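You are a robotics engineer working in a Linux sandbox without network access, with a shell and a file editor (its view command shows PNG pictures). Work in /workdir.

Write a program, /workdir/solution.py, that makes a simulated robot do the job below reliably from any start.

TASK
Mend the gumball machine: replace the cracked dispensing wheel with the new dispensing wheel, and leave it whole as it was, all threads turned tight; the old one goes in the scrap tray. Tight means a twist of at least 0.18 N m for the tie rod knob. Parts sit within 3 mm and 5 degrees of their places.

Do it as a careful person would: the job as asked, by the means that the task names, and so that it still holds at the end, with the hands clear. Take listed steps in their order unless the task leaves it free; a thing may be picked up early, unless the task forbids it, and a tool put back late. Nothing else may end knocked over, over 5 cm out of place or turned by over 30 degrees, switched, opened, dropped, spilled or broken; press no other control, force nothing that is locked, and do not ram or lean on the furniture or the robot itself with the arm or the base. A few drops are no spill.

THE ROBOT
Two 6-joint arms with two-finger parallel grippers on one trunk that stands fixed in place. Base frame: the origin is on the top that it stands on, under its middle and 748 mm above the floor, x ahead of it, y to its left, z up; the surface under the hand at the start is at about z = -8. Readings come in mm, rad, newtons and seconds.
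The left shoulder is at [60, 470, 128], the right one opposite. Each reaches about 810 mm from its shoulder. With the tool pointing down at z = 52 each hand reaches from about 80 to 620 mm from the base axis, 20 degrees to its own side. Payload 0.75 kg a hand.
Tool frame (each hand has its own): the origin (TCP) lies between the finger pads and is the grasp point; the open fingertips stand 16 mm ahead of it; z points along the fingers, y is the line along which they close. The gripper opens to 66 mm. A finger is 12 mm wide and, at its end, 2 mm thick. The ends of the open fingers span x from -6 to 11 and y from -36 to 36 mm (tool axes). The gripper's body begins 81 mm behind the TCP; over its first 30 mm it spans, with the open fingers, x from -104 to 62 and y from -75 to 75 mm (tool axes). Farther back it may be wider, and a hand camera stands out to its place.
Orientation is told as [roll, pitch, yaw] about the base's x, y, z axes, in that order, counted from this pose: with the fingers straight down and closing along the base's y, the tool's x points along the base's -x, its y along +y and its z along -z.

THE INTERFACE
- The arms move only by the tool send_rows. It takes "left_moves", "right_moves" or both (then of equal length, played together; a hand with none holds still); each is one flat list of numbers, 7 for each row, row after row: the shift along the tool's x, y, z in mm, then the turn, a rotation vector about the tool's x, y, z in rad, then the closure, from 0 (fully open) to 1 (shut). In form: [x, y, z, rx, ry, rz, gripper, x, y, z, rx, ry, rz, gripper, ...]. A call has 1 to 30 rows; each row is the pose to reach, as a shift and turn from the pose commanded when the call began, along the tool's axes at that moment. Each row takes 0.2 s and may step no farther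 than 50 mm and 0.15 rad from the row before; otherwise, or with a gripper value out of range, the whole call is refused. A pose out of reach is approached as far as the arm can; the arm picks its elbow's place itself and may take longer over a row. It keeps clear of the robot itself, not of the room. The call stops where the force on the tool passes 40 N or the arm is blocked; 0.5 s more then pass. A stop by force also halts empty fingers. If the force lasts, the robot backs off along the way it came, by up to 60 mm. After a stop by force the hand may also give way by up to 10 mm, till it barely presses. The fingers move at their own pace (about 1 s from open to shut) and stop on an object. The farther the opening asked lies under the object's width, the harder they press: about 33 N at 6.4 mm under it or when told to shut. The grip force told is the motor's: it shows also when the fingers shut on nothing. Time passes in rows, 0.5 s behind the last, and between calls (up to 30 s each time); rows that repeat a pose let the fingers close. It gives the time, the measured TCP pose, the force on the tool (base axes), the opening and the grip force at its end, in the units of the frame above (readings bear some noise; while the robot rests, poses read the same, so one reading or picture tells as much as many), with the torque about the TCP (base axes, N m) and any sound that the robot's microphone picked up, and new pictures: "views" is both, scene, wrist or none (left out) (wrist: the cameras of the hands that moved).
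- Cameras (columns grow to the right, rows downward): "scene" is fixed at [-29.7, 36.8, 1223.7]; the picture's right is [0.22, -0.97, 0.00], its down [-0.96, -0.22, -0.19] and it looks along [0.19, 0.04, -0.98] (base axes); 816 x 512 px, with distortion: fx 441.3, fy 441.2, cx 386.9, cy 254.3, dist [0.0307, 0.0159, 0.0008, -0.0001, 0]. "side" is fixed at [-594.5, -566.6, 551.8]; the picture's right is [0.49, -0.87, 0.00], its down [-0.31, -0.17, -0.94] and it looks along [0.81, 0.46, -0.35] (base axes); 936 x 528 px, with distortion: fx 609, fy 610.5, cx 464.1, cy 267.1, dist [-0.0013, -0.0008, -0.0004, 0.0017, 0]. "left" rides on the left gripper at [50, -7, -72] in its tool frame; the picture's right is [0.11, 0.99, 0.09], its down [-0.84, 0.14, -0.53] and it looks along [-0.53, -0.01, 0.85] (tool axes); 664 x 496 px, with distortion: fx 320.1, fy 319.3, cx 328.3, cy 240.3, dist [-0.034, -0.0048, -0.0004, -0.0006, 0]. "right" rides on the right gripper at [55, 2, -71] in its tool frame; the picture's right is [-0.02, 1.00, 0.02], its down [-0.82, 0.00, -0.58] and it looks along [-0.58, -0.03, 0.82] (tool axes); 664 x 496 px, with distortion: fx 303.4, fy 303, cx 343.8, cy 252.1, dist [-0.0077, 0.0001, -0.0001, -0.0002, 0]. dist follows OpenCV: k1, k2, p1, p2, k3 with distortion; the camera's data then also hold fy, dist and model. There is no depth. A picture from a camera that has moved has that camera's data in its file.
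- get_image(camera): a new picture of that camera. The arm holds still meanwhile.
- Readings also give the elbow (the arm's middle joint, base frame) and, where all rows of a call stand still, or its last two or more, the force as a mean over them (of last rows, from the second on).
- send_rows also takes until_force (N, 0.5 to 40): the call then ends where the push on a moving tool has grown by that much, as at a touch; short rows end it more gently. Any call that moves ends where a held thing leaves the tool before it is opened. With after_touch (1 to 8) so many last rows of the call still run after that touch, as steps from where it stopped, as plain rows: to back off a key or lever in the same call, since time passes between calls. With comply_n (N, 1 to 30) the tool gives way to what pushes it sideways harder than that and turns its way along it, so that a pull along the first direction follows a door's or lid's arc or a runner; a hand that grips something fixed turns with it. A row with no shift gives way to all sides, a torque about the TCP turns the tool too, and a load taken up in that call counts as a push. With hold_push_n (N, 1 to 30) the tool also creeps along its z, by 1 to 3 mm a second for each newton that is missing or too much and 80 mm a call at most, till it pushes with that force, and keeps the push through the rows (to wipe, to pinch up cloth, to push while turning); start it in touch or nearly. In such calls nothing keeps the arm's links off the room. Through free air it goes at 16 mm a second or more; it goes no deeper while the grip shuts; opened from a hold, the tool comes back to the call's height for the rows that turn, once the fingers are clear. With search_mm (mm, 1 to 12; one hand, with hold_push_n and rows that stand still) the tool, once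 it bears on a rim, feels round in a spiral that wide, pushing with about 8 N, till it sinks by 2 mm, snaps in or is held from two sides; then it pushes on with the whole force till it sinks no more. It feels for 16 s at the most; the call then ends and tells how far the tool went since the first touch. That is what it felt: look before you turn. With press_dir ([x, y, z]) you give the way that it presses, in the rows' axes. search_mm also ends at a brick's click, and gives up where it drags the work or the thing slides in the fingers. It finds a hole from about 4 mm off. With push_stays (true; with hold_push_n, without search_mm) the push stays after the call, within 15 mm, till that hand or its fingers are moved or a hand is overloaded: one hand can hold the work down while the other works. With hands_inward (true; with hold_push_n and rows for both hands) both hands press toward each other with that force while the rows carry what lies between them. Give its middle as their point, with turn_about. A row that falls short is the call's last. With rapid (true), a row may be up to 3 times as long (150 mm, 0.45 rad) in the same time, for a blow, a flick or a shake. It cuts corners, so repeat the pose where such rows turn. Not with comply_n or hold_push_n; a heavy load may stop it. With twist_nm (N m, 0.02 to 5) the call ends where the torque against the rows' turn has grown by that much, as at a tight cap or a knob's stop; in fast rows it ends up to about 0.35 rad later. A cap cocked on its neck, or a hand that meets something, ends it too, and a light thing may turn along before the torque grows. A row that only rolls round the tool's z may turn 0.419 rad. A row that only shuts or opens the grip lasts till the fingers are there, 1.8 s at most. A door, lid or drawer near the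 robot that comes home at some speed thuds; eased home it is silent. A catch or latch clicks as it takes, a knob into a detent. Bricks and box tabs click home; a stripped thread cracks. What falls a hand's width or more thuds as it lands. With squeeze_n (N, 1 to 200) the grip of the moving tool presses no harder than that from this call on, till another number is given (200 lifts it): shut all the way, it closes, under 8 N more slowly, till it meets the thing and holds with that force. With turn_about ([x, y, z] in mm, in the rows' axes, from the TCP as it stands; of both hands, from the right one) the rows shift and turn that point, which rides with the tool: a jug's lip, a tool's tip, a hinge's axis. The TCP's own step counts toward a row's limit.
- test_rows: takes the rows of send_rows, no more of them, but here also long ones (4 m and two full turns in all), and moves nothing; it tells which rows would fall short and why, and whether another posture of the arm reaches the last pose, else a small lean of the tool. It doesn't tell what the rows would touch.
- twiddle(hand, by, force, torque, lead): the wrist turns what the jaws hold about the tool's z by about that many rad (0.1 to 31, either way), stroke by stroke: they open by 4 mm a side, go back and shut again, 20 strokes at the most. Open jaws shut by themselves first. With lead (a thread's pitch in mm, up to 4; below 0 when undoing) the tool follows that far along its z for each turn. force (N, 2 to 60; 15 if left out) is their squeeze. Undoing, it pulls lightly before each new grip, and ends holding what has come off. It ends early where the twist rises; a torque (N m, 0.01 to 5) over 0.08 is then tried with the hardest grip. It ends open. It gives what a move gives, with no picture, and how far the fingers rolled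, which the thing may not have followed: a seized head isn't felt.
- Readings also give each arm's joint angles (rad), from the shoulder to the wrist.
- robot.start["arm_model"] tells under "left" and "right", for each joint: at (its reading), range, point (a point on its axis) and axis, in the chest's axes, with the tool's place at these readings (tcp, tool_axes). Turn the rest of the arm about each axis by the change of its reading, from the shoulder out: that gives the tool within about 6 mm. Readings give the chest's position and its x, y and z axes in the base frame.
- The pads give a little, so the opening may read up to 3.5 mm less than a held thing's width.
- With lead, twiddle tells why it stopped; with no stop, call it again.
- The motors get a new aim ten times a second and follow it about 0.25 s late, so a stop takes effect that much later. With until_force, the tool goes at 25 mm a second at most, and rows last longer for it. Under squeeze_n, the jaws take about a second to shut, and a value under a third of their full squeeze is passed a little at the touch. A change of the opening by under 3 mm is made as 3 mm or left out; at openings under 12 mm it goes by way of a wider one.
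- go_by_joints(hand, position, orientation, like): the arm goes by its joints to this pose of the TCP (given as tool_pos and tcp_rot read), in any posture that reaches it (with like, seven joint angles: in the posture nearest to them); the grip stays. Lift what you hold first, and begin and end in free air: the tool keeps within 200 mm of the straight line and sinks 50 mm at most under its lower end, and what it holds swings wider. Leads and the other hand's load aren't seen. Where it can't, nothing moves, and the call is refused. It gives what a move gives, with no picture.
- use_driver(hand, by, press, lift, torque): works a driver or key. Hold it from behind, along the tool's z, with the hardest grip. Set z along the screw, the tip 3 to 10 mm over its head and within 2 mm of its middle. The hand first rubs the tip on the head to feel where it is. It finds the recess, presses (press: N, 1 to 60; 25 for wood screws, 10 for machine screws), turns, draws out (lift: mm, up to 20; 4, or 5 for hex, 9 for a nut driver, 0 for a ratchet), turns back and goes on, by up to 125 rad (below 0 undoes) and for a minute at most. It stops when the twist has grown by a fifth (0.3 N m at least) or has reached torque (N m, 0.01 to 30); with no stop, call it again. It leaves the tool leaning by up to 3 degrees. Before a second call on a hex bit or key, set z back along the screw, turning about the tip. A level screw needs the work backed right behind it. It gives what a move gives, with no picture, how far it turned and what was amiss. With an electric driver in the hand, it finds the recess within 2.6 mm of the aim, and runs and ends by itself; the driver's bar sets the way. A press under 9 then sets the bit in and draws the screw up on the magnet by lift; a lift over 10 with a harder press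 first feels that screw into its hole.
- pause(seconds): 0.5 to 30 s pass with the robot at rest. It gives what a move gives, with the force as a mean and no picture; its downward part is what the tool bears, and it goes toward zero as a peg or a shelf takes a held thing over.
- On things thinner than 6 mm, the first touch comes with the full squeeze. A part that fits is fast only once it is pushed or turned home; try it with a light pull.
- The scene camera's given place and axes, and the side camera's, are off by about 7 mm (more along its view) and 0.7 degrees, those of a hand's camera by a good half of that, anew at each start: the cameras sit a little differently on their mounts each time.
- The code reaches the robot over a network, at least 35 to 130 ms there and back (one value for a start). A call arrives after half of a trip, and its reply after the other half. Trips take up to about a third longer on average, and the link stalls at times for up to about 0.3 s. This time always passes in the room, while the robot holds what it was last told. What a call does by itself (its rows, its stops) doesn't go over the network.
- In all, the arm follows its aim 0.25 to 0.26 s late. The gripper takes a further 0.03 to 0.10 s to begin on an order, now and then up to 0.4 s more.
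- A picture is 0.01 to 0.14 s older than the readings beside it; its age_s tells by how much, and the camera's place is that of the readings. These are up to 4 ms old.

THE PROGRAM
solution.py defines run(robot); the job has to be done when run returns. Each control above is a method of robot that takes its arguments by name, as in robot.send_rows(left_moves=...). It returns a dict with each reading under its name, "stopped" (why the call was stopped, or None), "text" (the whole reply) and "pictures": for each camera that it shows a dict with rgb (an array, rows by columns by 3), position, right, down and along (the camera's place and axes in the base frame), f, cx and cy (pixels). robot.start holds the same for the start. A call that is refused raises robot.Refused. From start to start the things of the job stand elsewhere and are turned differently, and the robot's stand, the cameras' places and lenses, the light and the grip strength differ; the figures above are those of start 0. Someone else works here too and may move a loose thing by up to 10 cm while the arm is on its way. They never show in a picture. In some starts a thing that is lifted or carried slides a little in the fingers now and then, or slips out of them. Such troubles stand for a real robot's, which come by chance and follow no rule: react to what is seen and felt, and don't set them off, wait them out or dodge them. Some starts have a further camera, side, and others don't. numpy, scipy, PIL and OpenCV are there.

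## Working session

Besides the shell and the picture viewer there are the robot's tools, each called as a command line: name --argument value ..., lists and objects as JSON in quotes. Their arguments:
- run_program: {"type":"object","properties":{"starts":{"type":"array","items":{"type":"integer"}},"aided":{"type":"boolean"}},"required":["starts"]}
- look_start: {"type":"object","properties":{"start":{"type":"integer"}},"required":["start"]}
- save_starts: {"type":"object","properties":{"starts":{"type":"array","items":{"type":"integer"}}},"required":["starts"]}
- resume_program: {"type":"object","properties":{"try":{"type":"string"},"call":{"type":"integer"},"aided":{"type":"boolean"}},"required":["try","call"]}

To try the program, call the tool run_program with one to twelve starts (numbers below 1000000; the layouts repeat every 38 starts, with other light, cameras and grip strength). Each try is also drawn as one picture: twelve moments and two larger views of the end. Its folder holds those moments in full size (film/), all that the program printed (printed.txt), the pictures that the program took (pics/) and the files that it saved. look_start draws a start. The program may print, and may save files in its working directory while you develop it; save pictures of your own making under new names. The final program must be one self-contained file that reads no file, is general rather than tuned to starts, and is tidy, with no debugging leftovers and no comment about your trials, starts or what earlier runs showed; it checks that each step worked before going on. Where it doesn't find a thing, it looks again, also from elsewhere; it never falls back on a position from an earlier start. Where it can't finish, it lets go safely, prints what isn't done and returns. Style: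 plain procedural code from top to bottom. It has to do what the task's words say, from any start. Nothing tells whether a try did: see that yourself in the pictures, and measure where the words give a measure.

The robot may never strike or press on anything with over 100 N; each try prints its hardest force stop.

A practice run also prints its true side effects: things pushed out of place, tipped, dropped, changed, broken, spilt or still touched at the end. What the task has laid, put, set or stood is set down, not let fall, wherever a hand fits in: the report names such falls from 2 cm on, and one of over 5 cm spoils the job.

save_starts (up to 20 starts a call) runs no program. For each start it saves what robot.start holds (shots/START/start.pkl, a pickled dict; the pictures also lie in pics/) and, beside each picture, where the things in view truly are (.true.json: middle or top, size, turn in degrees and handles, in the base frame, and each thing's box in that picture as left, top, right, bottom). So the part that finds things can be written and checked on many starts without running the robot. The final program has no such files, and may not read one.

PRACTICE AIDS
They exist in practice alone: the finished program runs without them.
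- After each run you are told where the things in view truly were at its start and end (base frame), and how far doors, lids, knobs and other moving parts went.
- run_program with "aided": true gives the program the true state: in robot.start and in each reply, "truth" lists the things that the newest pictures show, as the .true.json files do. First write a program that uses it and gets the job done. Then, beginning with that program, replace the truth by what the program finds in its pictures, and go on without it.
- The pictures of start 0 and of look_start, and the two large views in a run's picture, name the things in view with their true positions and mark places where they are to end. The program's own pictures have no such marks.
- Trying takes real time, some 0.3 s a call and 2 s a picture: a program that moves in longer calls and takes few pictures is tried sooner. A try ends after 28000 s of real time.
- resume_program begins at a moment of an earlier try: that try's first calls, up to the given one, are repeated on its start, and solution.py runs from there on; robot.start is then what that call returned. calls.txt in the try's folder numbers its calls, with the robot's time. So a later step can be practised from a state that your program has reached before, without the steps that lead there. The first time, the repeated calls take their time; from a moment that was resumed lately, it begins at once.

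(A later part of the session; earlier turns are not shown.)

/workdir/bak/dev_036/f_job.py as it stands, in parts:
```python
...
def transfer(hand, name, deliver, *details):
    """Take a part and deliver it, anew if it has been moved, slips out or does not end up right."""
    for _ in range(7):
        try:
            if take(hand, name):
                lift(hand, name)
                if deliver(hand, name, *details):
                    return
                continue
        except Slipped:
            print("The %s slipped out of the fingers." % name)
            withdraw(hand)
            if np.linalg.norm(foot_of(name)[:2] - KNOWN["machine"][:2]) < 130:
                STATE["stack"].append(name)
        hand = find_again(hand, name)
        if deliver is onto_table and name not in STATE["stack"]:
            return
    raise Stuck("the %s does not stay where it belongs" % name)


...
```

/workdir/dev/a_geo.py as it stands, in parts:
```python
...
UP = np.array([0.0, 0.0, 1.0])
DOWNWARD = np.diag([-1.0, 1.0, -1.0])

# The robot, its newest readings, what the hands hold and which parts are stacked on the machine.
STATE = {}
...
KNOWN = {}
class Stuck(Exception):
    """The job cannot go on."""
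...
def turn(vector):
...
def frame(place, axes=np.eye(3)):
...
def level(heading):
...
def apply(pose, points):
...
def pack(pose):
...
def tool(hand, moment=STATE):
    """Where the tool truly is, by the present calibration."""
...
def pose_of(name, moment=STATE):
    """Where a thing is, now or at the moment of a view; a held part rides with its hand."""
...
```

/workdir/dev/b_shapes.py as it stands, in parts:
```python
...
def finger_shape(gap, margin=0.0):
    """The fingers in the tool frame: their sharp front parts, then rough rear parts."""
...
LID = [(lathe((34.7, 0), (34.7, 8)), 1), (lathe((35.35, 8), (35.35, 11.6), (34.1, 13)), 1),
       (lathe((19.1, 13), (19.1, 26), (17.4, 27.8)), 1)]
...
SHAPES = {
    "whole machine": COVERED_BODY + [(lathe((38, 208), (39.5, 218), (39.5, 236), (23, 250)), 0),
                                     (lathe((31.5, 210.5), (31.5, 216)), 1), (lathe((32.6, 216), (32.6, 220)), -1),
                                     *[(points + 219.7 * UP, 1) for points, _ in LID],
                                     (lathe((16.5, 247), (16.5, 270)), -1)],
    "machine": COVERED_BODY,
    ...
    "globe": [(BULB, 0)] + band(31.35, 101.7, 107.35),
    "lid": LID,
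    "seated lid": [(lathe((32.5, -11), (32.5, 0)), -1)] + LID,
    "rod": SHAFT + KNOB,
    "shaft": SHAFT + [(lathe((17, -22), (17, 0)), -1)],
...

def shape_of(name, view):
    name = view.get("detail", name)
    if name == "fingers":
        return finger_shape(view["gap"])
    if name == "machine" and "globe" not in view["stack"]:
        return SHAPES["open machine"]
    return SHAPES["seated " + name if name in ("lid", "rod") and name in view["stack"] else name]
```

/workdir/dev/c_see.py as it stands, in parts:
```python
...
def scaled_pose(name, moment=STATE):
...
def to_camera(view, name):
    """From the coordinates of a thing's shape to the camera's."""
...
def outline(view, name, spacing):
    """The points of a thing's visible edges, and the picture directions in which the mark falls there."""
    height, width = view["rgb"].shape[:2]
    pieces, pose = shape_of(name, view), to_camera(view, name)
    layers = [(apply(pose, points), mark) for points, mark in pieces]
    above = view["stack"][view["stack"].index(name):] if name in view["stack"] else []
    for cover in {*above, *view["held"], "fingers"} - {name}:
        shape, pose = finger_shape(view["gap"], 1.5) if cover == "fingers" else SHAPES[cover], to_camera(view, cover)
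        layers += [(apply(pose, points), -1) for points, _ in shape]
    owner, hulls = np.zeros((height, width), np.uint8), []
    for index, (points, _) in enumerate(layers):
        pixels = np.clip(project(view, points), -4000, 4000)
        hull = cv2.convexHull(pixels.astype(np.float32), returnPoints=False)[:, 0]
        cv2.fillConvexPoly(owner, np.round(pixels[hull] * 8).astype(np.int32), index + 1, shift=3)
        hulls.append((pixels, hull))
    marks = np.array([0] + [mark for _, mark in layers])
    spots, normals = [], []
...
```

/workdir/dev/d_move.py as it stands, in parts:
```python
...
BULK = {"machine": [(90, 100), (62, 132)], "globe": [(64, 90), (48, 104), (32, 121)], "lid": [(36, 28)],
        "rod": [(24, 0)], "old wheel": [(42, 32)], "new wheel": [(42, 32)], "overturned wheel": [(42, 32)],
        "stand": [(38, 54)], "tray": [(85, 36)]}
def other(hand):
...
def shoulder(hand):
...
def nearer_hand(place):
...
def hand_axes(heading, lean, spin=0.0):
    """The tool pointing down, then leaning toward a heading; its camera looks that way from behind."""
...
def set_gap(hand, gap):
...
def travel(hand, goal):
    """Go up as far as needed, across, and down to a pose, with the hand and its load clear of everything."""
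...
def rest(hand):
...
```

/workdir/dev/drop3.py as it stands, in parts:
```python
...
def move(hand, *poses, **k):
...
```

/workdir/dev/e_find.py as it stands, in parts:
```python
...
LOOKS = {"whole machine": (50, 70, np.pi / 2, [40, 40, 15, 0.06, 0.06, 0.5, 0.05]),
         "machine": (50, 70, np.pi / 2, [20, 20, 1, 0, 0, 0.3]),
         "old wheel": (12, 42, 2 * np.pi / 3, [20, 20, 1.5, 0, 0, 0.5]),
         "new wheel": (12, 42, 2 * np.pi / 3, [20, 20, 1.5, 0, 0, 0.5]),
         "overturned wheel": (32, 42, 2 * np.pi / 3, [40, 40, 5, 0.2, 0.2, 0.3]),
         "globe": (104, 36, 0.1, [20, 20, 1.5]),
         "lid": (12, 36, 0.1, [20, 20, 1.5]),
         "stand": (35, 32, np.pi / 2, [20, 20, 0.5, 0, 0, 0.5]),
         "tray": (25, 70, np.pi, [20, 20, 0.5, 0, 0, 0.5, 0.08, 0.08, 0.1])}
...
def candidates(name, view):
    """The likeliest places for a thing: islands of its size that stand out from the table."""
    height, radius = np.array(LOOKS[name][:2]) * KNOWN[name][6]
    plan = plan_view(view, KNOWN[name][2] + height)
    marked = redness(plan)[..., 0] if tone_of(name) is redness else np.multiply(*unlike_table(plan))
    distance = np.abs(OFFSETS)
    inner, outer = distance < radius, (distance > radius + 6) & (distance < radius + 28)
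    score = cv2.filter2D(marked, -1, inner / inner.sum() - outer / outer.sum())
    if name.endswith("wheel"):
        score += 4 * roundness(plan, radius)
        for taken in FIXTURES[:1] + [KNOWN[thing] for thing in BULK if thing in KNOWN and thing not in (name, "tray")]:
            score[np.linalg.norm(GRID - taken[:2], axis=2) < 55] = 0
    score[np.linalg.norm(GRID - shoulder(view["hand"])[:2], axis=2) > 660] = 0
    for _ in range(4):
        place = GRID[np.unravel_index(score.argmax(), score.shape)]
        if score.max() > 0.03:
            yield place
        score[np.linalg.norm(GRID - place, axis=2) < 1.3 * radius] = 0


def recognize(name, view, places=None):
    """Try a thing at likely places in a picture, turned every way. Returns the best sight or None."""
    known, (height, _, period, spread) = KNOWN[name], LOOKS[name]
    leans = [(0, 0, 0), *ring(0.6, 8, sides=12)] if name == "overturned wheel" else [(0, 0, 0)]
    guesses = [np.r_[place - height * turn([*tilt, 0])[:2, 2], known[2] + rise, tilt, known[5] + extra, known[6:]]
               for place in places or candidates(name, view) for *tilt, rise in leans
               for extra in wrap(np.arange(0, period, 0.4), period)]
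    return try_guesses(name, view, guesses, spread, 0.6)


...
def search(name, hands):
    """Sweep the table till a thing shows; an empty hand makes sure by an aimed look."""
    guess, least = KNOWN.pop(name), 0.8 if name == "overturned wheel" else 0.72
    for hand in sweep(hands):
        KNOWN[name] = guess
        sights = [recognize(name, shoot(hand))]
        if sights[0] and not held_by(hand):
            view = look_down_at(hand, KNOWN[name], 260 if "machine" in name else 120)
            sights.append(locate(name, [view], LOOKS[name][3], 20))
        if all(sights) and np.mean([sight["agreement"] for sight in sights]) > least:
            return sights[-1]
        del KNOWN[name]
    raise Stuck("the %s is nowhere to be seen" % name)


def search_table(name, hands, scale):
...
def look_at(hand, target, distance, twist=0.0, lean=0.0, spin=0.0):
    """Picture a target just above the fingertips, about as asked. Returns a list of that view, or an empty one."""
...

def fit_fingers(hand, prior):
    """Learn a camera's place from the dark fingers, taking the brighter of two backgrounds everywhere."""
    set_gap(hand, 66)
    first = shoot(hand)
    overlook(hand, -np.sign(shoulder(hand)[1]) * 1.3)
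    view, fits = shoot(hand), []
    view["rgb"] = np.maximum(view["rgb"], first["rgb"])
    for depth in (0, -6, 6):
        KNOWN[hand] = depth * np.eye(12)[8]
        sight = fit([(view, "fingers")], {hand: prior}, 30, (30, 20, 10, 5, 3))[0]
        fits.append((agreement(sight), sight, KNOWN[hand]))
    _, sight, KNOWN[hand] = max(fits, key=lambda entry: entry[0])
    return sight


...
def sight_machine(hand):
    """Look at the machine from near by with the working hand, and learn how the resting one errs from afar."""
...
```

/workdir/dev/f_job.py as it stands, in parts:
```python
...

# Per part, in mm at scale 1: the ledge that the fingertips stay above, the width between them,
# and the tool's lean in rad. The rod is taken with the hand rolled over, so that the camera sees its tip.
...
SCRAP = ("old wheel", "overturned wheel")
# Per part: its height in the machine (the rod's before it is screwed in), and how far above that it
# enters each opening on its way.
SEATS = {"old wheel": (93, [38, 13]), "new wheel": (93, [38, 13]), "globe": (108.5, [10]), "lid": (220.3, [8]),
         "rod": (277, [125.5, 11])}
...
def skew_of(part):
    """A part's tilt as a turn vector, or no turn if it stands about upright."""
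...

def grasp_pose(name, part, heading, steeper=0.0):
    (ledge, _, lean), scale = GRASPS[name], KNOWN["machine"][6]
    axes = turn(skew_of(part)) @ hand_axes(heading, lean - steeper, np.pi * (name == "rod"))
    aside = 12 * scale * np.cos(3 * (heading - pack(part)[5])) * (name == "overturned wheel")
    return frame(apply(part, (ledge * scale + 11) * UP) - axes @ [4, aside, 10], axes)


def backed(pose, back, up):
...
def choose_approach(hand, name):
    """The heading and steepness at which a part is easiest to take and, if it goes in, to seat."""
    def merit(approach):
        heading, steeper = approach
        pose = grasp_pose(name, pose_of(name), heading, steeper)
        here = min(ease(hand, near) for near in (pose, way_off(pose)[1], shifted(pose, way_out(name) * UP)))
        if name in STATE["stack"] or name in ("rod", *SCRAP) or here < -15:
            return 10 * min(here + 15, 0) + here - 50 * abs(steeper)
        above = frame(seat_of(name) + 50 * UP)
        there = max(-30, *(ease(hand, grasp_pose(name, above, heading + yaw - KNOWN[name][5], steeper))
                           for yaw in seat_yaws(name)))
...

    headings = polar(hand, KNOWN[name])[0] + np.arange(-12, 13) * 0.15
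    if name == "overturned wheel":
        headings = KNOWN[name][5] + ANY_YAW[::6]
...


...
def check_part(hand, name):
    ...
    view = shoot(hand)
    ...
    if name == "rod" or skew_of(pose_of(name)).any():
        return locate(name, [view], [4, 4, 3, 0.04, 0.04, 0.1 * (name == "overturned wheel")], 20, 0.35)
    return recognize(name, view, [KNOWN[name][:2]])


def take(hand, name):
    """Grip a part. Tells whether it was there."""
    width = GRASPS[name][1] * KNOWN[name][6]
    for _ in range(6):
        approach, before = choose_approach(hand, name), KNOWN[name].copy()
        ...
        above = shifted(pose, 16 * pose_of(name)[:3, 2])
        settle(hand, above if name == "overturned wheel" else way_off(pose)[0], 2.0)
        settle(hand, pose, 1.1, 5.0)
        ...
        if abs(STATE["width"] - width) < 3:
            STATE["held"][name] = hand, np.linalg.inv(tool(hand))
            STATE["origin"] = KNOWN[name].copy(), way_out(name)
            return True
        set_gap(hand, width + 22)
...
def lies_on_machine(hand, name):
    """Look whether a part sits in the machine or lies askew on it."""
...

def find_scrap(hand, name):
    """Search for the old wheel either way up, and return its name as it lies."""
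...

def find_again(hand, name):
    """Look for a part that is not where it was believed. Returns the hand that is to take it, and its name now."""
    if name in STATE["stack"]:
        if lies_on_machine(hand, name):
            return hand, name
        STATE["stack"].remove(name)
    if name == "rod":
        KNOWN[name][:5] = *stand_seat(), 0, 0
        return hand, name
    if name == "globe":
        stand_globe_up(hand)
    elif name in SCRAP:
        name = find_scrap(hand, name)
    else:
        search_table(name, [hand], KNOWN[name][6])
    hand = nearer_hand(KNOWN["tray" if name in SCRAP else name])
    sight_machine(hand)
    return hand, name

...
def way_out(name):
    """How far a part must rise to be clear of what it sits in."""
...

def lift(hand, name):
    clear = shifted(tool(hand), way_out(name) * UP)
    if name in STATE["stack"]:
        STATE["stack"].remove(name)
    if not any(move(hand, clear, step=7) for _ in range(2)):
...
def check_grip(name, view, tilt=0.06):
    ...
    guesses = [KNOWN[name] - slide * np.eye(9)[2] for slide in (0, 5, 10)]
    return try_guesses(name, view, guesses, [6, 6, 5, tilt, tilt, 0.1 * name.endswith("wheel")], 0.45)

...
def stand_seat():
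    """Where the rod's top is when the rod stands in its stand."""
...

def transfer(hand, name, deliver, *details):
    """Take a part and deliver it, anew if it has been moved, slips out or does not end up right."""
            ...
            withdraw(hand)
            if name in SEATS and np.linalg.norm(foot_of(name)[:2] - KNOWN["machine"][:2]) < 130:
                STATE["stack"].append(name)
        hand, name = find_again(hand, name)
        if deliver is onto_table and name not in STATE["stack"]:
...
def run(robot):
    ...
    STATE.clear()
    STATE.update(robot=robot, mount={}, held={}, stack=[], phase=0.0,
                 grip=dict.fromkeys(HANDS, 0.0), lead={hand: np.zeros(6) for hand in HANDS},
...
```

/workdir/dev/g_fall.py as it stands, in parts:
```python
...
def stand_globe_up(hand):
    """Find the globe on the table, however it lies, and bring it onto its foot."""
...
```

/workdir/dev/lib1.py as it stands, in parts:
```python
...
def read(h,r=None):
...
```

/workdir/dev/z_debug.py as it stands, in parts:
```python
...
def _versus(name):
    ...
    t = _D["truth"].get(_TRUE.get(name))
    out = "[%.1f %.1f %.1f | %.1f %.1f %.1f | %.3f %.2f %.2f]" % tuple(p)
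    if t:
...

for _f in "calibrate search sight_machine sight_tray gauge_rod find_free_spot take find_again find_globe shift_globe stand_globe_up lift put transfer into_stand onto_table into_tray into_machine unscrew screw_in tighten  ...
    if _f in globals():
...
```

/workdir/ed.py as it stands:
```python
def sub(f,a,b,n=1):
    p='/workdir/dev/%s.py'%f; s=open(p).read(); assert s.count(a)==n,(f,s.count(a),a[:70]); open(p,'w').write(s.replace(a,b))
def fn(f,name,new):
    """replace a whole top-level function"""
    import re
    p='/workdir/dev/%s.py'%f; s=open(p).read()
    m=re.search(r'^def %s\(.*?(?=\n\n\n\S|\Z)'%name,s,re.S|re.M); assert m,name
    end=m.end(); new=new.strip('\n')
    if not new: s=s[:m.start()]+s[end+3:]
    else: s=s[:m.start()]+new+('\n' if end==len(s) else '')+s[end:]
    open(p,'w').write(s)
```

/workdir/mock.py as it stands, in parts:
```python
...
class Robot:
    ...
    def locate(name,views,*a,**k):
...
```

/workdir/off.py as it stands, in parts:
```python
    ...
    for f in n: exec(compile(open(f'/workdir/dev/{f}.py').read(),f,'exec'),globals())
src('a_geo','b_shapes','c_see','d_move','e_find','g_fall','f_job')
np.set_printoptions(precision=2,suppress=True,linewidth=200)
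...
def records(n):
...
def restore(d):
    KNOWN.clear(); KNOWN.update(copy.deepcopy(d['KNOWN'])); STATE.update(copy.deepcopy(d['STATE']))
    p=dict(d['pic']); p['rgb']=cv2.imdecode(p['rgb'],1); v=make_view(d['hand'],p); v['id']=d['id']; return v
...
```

View /workdir/pics/c.png

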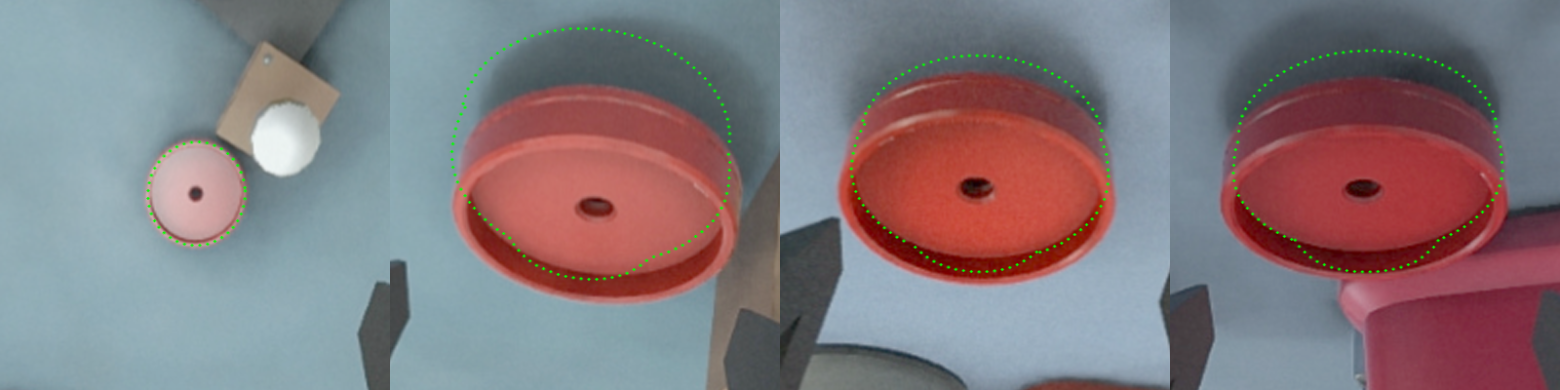

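```bash
cd /workdir && cat > p16.py <<'E'
from ed import *
sub('a_geo','''# The robot, its newest readings, what the hands hold and which parts are stacked on the machine.''','''# The robot, its newest readings, what the hands hold, and which parts are stacked on the machine or overturned.''')
sub('b_shapes','''    "lid": LID,
''','''    "lid": LID,
    "overturned lid": [(27.8 * UP - points, mark) for points, mark in LID[::-1]],
''')
sub('b_shapes','''def shape_of(name, view):
    name = view.get("detail", name)
''','''def kind_of(name):
    """The name under which a thing is described the way up that it now is."""
    return "overturned " + name.split()[-1] if STATE["overturned"].get(name) else name


def shape_of(name, view):
    name = view.get("detail", kind_of(name))
''')
sub('c_see','''        shape, pose = finger_shape(view["gap"], 1.5) if cover == "fingers" else SHAPES[cover], to_camera(view, cover)
''','''        shape = finger_shape(view["gap"], 1.5) if cover == "fingers" else SHAPES[kind_of(cover)]
        pose = to_camera(view, cover)
''')
sub('e_find','''         "stand": (35,''','''         "overturned lid": (25, 36, 0.1, [20, 20, 1.5]),
         "stand": (35,''')
sub('e_find','np.array(LOOKS[name][:2])','np.array(LOOKS[kind_of(name)][:2])')
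sub('e_find','KNOWN[name], LOOKS[name]\n','KNOWN[name], LOOKS[kind_of(name)]\n')
sub('e_find','if name == "overturned wheel"','if kind_of(name) == "overturned wheel"',2)
sub('e_find','locate(name, [view], LOOKS[name][3], 20)','locate(name, [view], LOOKS[kind_of(name)][3], 20)')
sub('e_find','''def fit_fingers(hand, prior):''','''def find_either_way_up(hand, name):
    """Search the table for the lid or a wheel, and see from near by which way up it lies."""
    scale, overturned = KNOWN[name][6], STATE["overturned"]
    try:
        search_table(name, [hand], scale)
    except Stuck:
        overturned[name] = not overturned.get(name)
        search_table(name, [hand], scale)
    found, middle = KNOWN[name], apply(scaled_pose(name), 20 * UP)
    hand, choices = nearer_hand(found), [(0.7, overturned.get(name), found)]
    rest(other(hand))
    for view, upside_down in itertools.product(look_at(hand, middle, 150, 0, 0.3), (False, True)):
        overturned[name], KNOWN[name] = upside_down, np.r_[found[:2], STATE["table"], found[3:]]
        sight = recognize(name, view, [middle[:2]])
        if sight:
            choices.append((sight["agreement"] - 0.01 * abs(KNOWN[name][2] - STATE["table"]), upside_down, KNOWN[name]))
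    _, overturned[name], KNOWN[name] = max(choices, key=lambda choice: choice[0])


def fit_fingers(hand, prior):''')
s=open('/workdir/dev/f_job.py').read()
a=s.index('# Per part, in mm at scale 1: the ledge'); b=s.index('# Per part: its height in the machine')
s=s[:a]+'''# Per part, in mm at scale 1: the ledge that the fingertips stay above, the width between them, the tool's lean in rad,
# and how far aside of the part's axis it grips. The rod is taken with the hand rolled over, so that the camera sees
# its tip; an overturned wheel between a pocket and the far rim; an overturned lid by its skirt.
GRASPS = {"old wheel": (12, 30, 0.3, 0), "new wheel": (12, 30, 0.3, 0), "globe": (103, 62, 0.45, 0),
          "lid": (13, 37.5, 0.45, 0), "rod": (-21, 30, 1.2, 0),
          "overturned wheel": (19, 58, 0.4, 12), "overturned lid": (16.5, 3.5, 0.15, 33.5)}
'''+s[b:]
open('/workdir/dev/f_job.py','w').write(s)
fn('f_job','grasp_pose','''
def grasp_pose(name, part, heading, steeper=0.0):
    (ledge, _, lean, aside), scale = GRASPS[kind_of(name)], KNOWN["machine"][6]
    axes = turn(skew_of(part)) @ hand_axes(heading, lean - steeper, np.pi * (name == "rod"))
    aside *= scale * np.sign(np.cos(3 * (heading - pack(part)[5])))
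    return frame(apply(part, (ledge * scale + 11) * UP) - axes @ [4, aside, 10], axes)
''')
sub('f_job','''name in ("rod", *SCRAP) or here < -15:''','''kind_of(name) not in ("new wheel", "globe", "lid") or here < -15:''')
sub('f_job','''np.arange(-12, 13) * 0.15
    if name == "overturned wheel":''','''np.arange(-12, 13) * 0.15 + np.pi * (name in STATE["held"])
    if kind_of(name) == "overturned wheel":''')
sub('f_job','0.1 * (name == "overturned wheel")]','0.1 * name.endswith("wheel")]')
sub('f_job','''    width = GRASPS[name][1] * KNOWN[name][6]
    for _ in range(6):''','''    width = GRASPS[kind_of(name)][1] * KNOWN[name][6]
    for _ in range(6):''')
sub('f_job','above if name == "overturned wheel" else','above if STATE["overturned"].get(name) else')
sub('f_job','''            STATE["held"][name] = hand, np.linalg.inv(tool(hand))
            STATE["origin"] = KNOWN[name].copy(), way_out(name)
''','''            if name not in STATE["held"]:
                STATE["origin"] = KNOWN[name].copy(), way_out(name)
            STATE["held"][name] = hand, np.linalg.inv(tool(hand))
''')
fn('f_job','find_scrap','')
fn('f_job','find_again','''
def find_again(hand, name):
    """Look for a part that is not where it was believed, and return the hand that is to take it."""
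    if name in STATE["stack"]:
        if lies_on_machine(hand, name):
            return hand
        STATE["stack"].remove(name)
    if name == "rod":
        KNOWN[name][:5] = *stand_seat(), 0, 0
        return hand
    if name == "globe":
        stand_globe_up(hand)
    else:
        find_either_way_up(hand, name)
    hand = nearer_hand(KNOWN["tray" if name == "old wheel" else name])
    sight_machine(hand)
    return hand
''')
sub('f_job','''def transfer(hand, name, deliver, *details):''','''def turn_over(giver, name):
    """Hold an overturned part out to the other hand, which takes it the right way up. Returns that hand."""
    taker, heading = other(giver), -np.sign(shoulder(giver)[1]) * np.pi / 2
    sight_machine(taker)
    rest(taker)
    lean = 1.4 + tool(giver)[:3, 0] @ pose_of(name)[:3, 2] / 2
    travel(giver, frame([150, 0, 420] - 20 * level(heading), hand_axes(heading, lean, np.pi)))
    righted = pose_of(name) @ frame(BULK[name][0][1] * KNOWN[name][6] * UP, DOWNWARD)
    KNOWN[name][:6], STATE["overturned"][name] = pack(righted), False
    STATE["held"][name] = giver, np.linalg.inv(tool(giver))
    if name == "lid":
        KNOWN[name][5] = KNOWN["machine"][5] + np.pi
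    if not take(taker, name):
        raise Stuck("the %s cannot be turned over" % name)
    set_gap(giver, STATE["reading"][giver + "_finger_gap"] + 16)
    move(giver, tool(giver) @ frame(-60 * UP), step=10)
    rest(giver)
    return taker


def transfer(hand, name, deliver, *details):''')
sub('f_job','''                lift(hand, name)
''','''                lift(hand, name)
                if deliver is into_machine and STATE["overturned"].get(name):
                    hand = turn_over(hand, name)
''')
sub('f_job','''            if name in SEATS and np.linalg''','''            STATE["overturned"][name] = False
            if np.linalg''')
sub('f_job','hand, name = find_again(hand, name)','hand = find_again(hand, name)')
sub('f_job','stack=[], phase=0.0,','stack=[], overturned={}, phase=0.0,')
sub('z_debug','find_again find_globe','find_again turn_over find_either_way_up find_globe')
sub('z_debug','''    out = "[%.1f''','''    out = "OVT " * bool(STATE["overturned"].get(name)) + "[%.1f''')
E
python p16.py; sed -i 's/stack=\[\], phase/stack=[], overturned={}, phase/' resume.py; sed -i "s/KNOWN.clear(); KNOWN.update/STATE['overturned']={}; KNOWN.clear(); KNOWN.update/" off.py; cat > cmp.py <<'E'
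from off import *
import re,os
for f in sorted(glob.glob('runs/043_*')):
    run=os.path.basename(f); R=records(run); out=[]; last=None
    for l in open(f+'/log.txt'):
        m=re.search(r'#(\d+) +recognize\((lid|new wheel) v\d+ \) -> (\w+)',l)
        if not m or m.groups()[1:]==last: continue
        last=m.groups()[1:]
        name=m.group(2); v=restore(R[int(m.group(1))])
        if name in v['stack']: last=None; continue
        found=KNOWN[name].copy(); r=[]
        for o in (False,True):
            STATE['overturned'][name]=o; KNOWN[name]=np.r_[found[:2],STATE['table'],found[3:]]
            s=recognize(name,v,[found[:2]]); r.append('%.2f(%.0f)'%(s['agreement'],KNOWN[name][2]-STATE['table']) if s else '-')
        out.append('%s#%s %s'%(name[:3],m.group(1),'/'.join(r)))
    print(run,' | '.join(out))
E
python cmp.py
```

```text
043_start57 lid#203 1.00(-0)/- | new#282 0.98(2)/-
043_start59 lid#207 1.00(-1)/- | new#287 1.00(0)/0.90(-17) | lid#358 1.00(-1)/- | lid#375 -/1.00(-0)
043_start60 lid#202 1.00(-1)/- | new#281 0.99(0)/0.84(-18) | lid#376 1.00(-1)/-
043_start62 lid#203 1.00(1)/- | new#324 0.99(1)/- | lid#391 0.99(0)/-
043_start63 lid#210 1.00(-2)/- | new#311 0.99(-0)/- | lid#396 1.00(-2)/-
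043_start65 lid#196 1.00(-3)/- | new#481 0.99(-0)/- | lid#562 1.00(-3)/-
043_start66 lid#216 1.00(-1)/- | new#310 0.99(1)/0.85(-17) | lid#389 1.00(-1)/- | lid#410 -/0.97(-1)
043_start67 lid#187 1.00(-1)/- | new#284 1.00(1)/- | lid#365 1.00(-0)/-
043_start68 lid#200 1.00(-1)/- | new#279 0.96(1)/0.86(-16) | lid#382 0.99(-1)/- | lid#398 -/0.75(-1)
043_start70 lid#188 0.99(-1)/- | new#276 0.97(1)/-
043_start71 lid#209 0.99(-1)/- | new#293 -/- | new#302 0.99(1)/- | lid#383 1.00(-0)/-
043_start72 lid#195 1.00(-1)/- | new#322 0.96(1)/0.85(-19) | lid#398 1.00(-1)/-
```

```bash
cd /workdir && ls && cat build.sh && wc -l dev/*.py && cat dev/d_move.py
```

```text
__pycache__
an1.py
an2.py
an3.py
an4.py
ask.py
ask2.py
askew.pkl
bak
blob.py
build.sh
calset.py
circ.py
circ2.py
cmp.py
crops.py
dev
dr.py
ea.py
ed.py
fin.py
fing.py
fl.sh
flips.py
lg.sh
m1.txt
m2.txt
mach.py
mock.py
mont.py
off.py
old
ov.py
ov2.py
ov3.py
p1.py
p10.py
p11.py
p12.py
p13.py
p14.py
p15.py
p16.py
p2.py
p3.py
p4.py
p5.py
p6.py
p7.py
p8.py
p9.py
parts.py
pics
pm.py
resume.py
ring.py
rodset.py
rodv.py
runs
sag.py
sfm.py
shots
sl.sh
slips.py
solution.py
st.py
start0
summ.py
summ.txt
summ2.py
t1.py
t2.py
t3.py
t4.py
t5.py
t6.py
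t7.py
t_ax.py
t_g.py
t_stand.py
tcal.py
topple.pkl
topple2.pkl
topple3.pkl
tr.py
v.py
v0.py
v2.py
vb.py
walk.py
yaw2.py
yaws.py
#!/bin/bash
cd /workdir; cat dev/a_geo.py dev/b_shapes.py dev/c_see.py dev/d_move.py dev/e_find.py dev/g_fall.py dev/f_job.py > solution.py
[ -n "$1" ] && cat dev/z_debug.py >> solution.py
[ -n "$2" ] && cat dev/$2.py >> solution.py
python3 -m py_compile solution.py && wc -l solution.py
   148 dev/a_geo.py
    87 dev/b_shapes.py
     6 dev/body.py
     9 dev/body2.py
   228 dev/c_see.py
   252 dev/d_move.py
    17 dev/drop.py
    20 dev/drop2.py
    17 dev/drop3.py
    24 dev/e1.py
    26 dev/e10.py
    22 dev/e11.py
    11 dev/e12.py
     9 dev/e13.py
    21 dev/e2.py
    19 dev/e3.py
    13 dev/e4.py
    13 dev/e5.py
    16 dev/e6.py
    10 dev/e7.py
    27 dev/e8.py
    22 dev/e9.py
   257 dev/e_find.py
   567 dev/f_job.py
   165 dev/g_fall.py
    23 dev/kin.py
    39 dev/lib0.py
    78 dev/lib1.py
    32 dev/lib2.py
     6 dev/model0.py
    38 dev/x1.py
    31 dev/x2.py
    34 dev/xr.py
   123 dev/z_debug.py
  2410 total


# ---------------------------------------------------------------- moving the arms

# Points on the gripper's body, its two cameras and the wrist, then the fingertips, in the tool frame.
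GRIPPER = np.array([[x, side * y, z] for side in np.linspace(-1, 1, 5) for x, y, z in (
    (-104, 25, -81), (-65, 25, -81), (-25, 75, -81), (0, 75, -81), (30, 75, -81), (0, 55, -45), (68, 20, -58),
    (40, 40, -130), (40, 40, -180), (30, 40, -230))] + [[10, 35, 16], [10, -35, 16]], float)
# Upright cylinders (x, y, radius, top) round the robot's own mast and the arms' bases.
FIXTURES = [(0, 0, 56, 75), (0, 0, 40, 135), (-20, 0, 36, 230), (-55, 0, 36, 330), (-90, 0, 36, 430),
            (60, 470, 100, 170), (60, -470, 100, 170)]
# Upright cylinders (radius, top) round each thing at scale 1.
BULK = {"machine": [(90, 100), (62, 132)], "globe": [(64, 90), (48, 104), (32, 121)], "lid": [(36, 28)],
        "rod": [(24, 0)], "old wheel": [(42, 32)], "new wheel": [(42, 32)], "overturned wheel": [(42, 32)],
        "stand": [(38, 54)], "tray": [(85, 36)]}


def other(hand):
    return HANDS[1 - HANDS.index(hand)]


def held_by(hand):
    return [name for name, (holder, _) in STATE["held"].items() if holder == hand]


def shoulder(hand):
    return STATE["arm"][hand]["point"][1]


def polar(hand, place):
    """Bearing and level distance of a place from the shoulder."""
    x, y = place[:2] - shoulder(hand)[:2]
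    return np.arctan2(y, x), np.hypot(x, y)


def nearer_hand(place):
    return min(HANDS, key=lambda hand: polar(hand, place)[1])


def hand_axes(heading, lean, spin=0.0):
    """The tool pointing down, then leaning toward a heading; its camera looks that way from behind."""
    return turn(heading * UP) @ turn([0, -lean, 0]) @ DOWNWARD @ turn(spin * UP)


def rolled_over(pose):
    """Whether a leaning hand is rolled half round, with its camera on top."""
    return pose[2, 0] > 0.5


def spin_of(hand, pose):
    return -np.sign(shoulder(hand)[1]) * np.pi * rolled_over(pose)


def heading_of(pose):
    x, y = pose[:2, 2] if rolled_over(pose) else -pose[:2, 0]
    return np.arctan2(y, x)


def clearance(points, axis=None):
    """How far the points, or with axis 1 each, stay from the robot's fixtures and the known things not held."""
    posts = np.array(FIXTURES + [(*KNOWN[name][:2], radius * KNOWN[name][6], KNOWN[name][2] + top * KNOWN[name][6])
                                 for name in BULK if name in KNOWN and name not in STATE["held"]
                                 for radius, top in BULK[name]])
    aside = np.linalg.norm(points[:, None, :2] - posts[:, :2], axis=2) - posts[:, 2]
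    return np.maximum(aside, points[:, 2:] - posts[:, 3]).min(axis)


def ease(hand, pose):
    """Roughly by how many mm a pose keeps off the arm's limits and off obstacles, less a toll for twisting."""
    bearing = polar(hand, pose[:3, 3])[0]
    twist = wrap(heading_of(pose) - bearing)
    wrist = pose[:3, 3] - 200 * pose[:3, 2] - shoulder(hand)
    room = min(30, 595 - np.linalg.norm(wrist), (np.hypot(*wrist[:2]) - 30) / 2,
               clearance(apply(pose, GRIPPER[GRIPPER[:, 2] < 0])))
    if abs(twist) > 1.9 or room < -30:
        return -100.0
    joints, miss = inverse(hand, pose, [bearing, 0, 1.6, 0, 1.2, spin_of(hand, pose) - twist])
    limits = STATE["arm"][hand]["range"]
    angle = min((joints - limits[:, 0]).min(), (limits[:, 1] - joints).min(), joints[4] - 0.05, 1.8 - abs(joints[3]))
    return min(room, 120 * (angle - 0.05)) - 8 * abs(twist) - 10 * miss


def send(hand, rows, **options):
    """Send rows of shifts and turns with the present grip; notices when a held part is gone."""
    moves = [float(value) for row in rows for value in (*row, STATE["grip"][hand])]
    reply = note(STATE["robot"].send_rows(**{hand + "_moves": moves}, **options))
    for name, (holder, _) in list(STATE["held"].items()):
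        if reply[holder + "_finger_gap"] < STATE["width"] - 6:
            let_go_of(name)
            raise Slipped(name)
    return reply


def let_go_of(name):
    KNOWN[name][:6] = pack(pose_of(name))
    del STATE["held"][name]


def set_gap(hand, gap):
    STATE["grip"][hand] = max(0.0, 1 - gap / 66)
    return send(hand, np.zeros((1, 6)))[hand + "_finger_gap"]


def roll(hand, angle, advance=0.0, step=0.4, **options):
    count = int(abs(angle) / step) + 1
    return send(hand, np.outer(np.arange(1, count + 1) / count, [0, 0, advance, 0, 0, angle]), **options)


def plan(hand, poses, step):
    """The joint angles on straight lines from pose to pose, or None if the arm cannot follow them."""
    path, start, joints = [], tool(hand), STATE["joints"][hand] + KNOWN[hand][:6]
    least, most = STATE["arm"][hand]["range"].T
    least, most = np.minimum(least + 0.03, STATE["joints"][hand]), np.maximum(most - 0.03, STATE["joints"][hand])
    for pose in poses:
        shift, swing = pose[:3, 3] - start[:3, 3], turn_vector(pose[:3, :3] @ start[:3, :3].T)
        count = int(max(np.linalg.norm(shift) / step, np.linalg.norm(swing) / 0.1)) + 1
        for share in np.arange(1, count + 1) / count:
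            between = frame(start[:3, 3] + share * shift, turn(share * swing) @ start[:3, :3])
            joints, miss = inverse(hand, between, joints)
            path.append(joints - KNOWN[hand][:6])
            if miss > 5 or (path[-1] < least).any() or (path[-1] > most).any():
                return None
        start = pose
    return path


def as_row(change):
    return [*change[:3, 3], *turn_vector(change[:3, :3])]


def move(hand, *poses, step=36.0):
    """Go from pose to pose and tell whether nothing stopped it. Each joint is led by its friction's dead band."""
    path = plan(hand, poses, step)
    if not path:
        raise Stuck("a place is out of the %s arm's reach" % hand)
    dead_band = np.array([4.5, np.clip(polar(hand, poses[-1][:3, 3])[1] / 55, 3, 9), 8.5, 2.3, 2.5, 5]) / 1000
    for first in range(0, len(path), 30):
        at, lead, rows = STATE["joints"][hand], STATE["lead"][hand], []
        undo = np.linalg.inv(forward(hand, at + lead))
        for joints in path[first:first + 30]:
            moving = np.abs(joints - at) > 0.0012
            lead, at = np.where(moving, np.sign(joints - at) * dead_band, lead), np.where(moving, joints, at)
            rows.append(as_row(undo @ forward(hand, at + lead)))
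        STATE["lead"][hand] = np.zeros(6)
        if send(hand, rows)["stopped"]:
            return False
        STATE["lead"][hand] = at + lead - STATE["joints"][hand]
        if np.linalg.norm((read_pose(hand) - forward(hand, at))[:3, 3]) > 20:
            relax(hand)
            return False
        STATE["lead"][hand] = np.clip(STATE["lead"][hand], -dead_band, dead_band)
    return True


def relax(hand, rise=0.0):
    """Take back the joints' lead and a downward push, so that the arm strains no way."""
    at, lead = STATE["joints"][hand], STATE["lead"][hand]
    if rise or lead.any():
        STATE["lead"][hand] = np.zeros(6)
        row = np.array(as_row(np.linalg.inv(forward(hand, at + lead)) @ shifted(forward(hand, at), rise * UP)))
        count = int(np.linalg.norm(row * np.repeat([1, 300], 3)) / 36) + 1
        send(hand, np.outer(np.arange(1, count + 1) / count, row))


def settle(hand, pose, within=0.8, step=8.0, point=np.zeros(3)):
    """Repeat a move till a point that rides with the tool has truly arrived; if the hand bears, stay above."""
    owed, stops = 0.0, 0
    for tries in range(6):
        miss = apply(tool(hand), point) - apply(pose, point)
        if stops > 1 or (np.hypot(*miss[:2]) < within and abs(miss[2]) < 2.2):
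            return
        owed = owed + miss[2] if tries and miss[2] > 0 else 0.0
        if owed > 4 and STATE["reading"][hand + "_ft_force"][2] > 8:
            relax(hand, owed)
            pose, owed = shifted(pose, (miss[2] + 1.5) * UP), 0.0
        stops += not move(hand, pose, step=step)


def arc(hand, start, goal, height, inward, ramp):
    """Poses on a swing round the shoulder: up to a height over a ramp's length, and drawn inward halfway."""
    (bearing, radius), (last_bearing, last_radius) = polar(hand, start[:3, 3]), polar(hand, goal[:3, 3])
    swing = last_bearing - bearing + wrap(heading_of(goal) - last_bearing) - wrap(heading_of(start) - bearing)
    spin = spin_of(hand, goal) - spin_of(hand, start)
    nod = turn_vector((turn(swing * UP) @ start[:3, :3]).T @ goal[:3, :3] @ turn(-spin * UP))
    length = np.linalg.norm(goal[:2, 3] - start[:2, 3]) + 30 * (abs(swing) + abs(spin))
    poses = []
    for share in np.linspace(0, 1, int(length / 30) + 2):
        out = radius + share * (last_radius - radius) - inward * np.sin(share * np.pi)
        place = shoulder(hand) + out * level(bearing + share * (last_bearing - bearing))
        place[2] = start[2, 3] + share * (goal[2, 3] - start[2, 3])
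        place[2] += max(height - place[2], 0) * (min(min(share, 1 - share) * length / ramp, 1) if ramp else 1)
        axes = turn(share * swing * UP) @ start[:3, :3] @ turn(share * nod) @ turn(share * spin * UP)
        poses.append(frame(place, axes))
    return poses


def travel(hand, goal):
    """Go up as far as needed, across, and down to a pose, with the hand and its load clear of everything."""
    start = tool(hand)
    points = np.concatenate([GRIPPER] + [apply(np.linalg.inv(start) @ scaled_pose(name), SHAPES[name][0][0][::4])
                                         for name in held_by(hand)])
    low, high = sorted([start[2, 3], goal[2, 3]])
    routes = []
    for height in [*np.arange(low, high, 40), high, *np.arange(high + 20, max(high + 50, 300), 20)]:
        for inward, ramp in ((0, 0), (60, 0), (0, 100)):
            poses = arc(hand, start, goal, height, inward, ramp)
            room = clearance(np.concatenate([apply(pose, points) for pose in poses]))
            stretch = max(np.linalg.norm(apply(pose, -200 * UP) - shoulder(hand)) for pose in poses)
            routes.append((min(room, 25, 2 * (600 - stretch)) - 0.03 * (height + inward + ramp), room, poses))
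    for _, room, poses in sorted(routes, key=lambda route: -route[0]):
        if room > 0 and plan(hand, poses + [goal], 36):
            if move(hand, *poses, goal):
                return
            break
    raise Stuck("the %s arm finds no free way" % hand)


def overlook(hand, bearing, radius=175.0):
    """Look over the table from high above, tilting back for the nearest part; an empty hand opens to see more."""
    place = shoulder(hand) * [1, 1, 0] + max(radius, 175) * level(bearing) + 330 * UP
    pose = frame(place, hand_axes(bearing, 0.12 - max(175 - radius, 0) / 330))
    if np.linalg.norm(apply(tool(hand), 200 * UP) - apply(pose, 200 * UP)) > 15:
        STATE["grip"][hand] = float(bool(held_by(hand)))
        travel(hand, pose)


def rest(hand):
    overlook(hand, polar(hand, KNOWN.get("machine", tool(hand)[:3, 3]))[0])


def lower(hand, goal, mouths, push=9):
    """Step down to a pose, slowly at the heights where a part may catch, till something bears it.

    Returns how far above the pose that was. Inside an opening the hand lets itself be guided sideways."""
    small = 1.2 + polar(hand, goal[:3, 3])[1] / 150
    height, free, owed = tool(hand)[2, 3] - goal[2, 3], [2.0], 0.0
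    while height > -15 and owed < 6 * small:
        room = min(height - mouth - 5 for mouth in (*mouths, 0) if height > mouth - 8 or mouth == 0)
        step = small if owed > small else np.clip(room, small, 30)
        went = move(hand, shifted(goal, (height - step) * UP), step=4.0)
        off, force = (tool(hand) - goal)[:3, 3], STATE["reading"][hand + "_ft_force"][2]
        short, height = step - (height - off[2]), off[2]
        stalled, load = short > step / 2, force - min(free[-3:])
        owed = owed * stalled + max(short, 0)
        if not went or load > push + 3 or (stalled and load > (4 if height < 2.5 else push)):
            break
        if not stalled:
            free.append(max(force, 0))
        if height < max(mouths, default=0) - 5:
            goal = shifted(goal, off * [0.4, 0.4, 0])
    relax(hand, min(owed, 30) * went)
    return height
```

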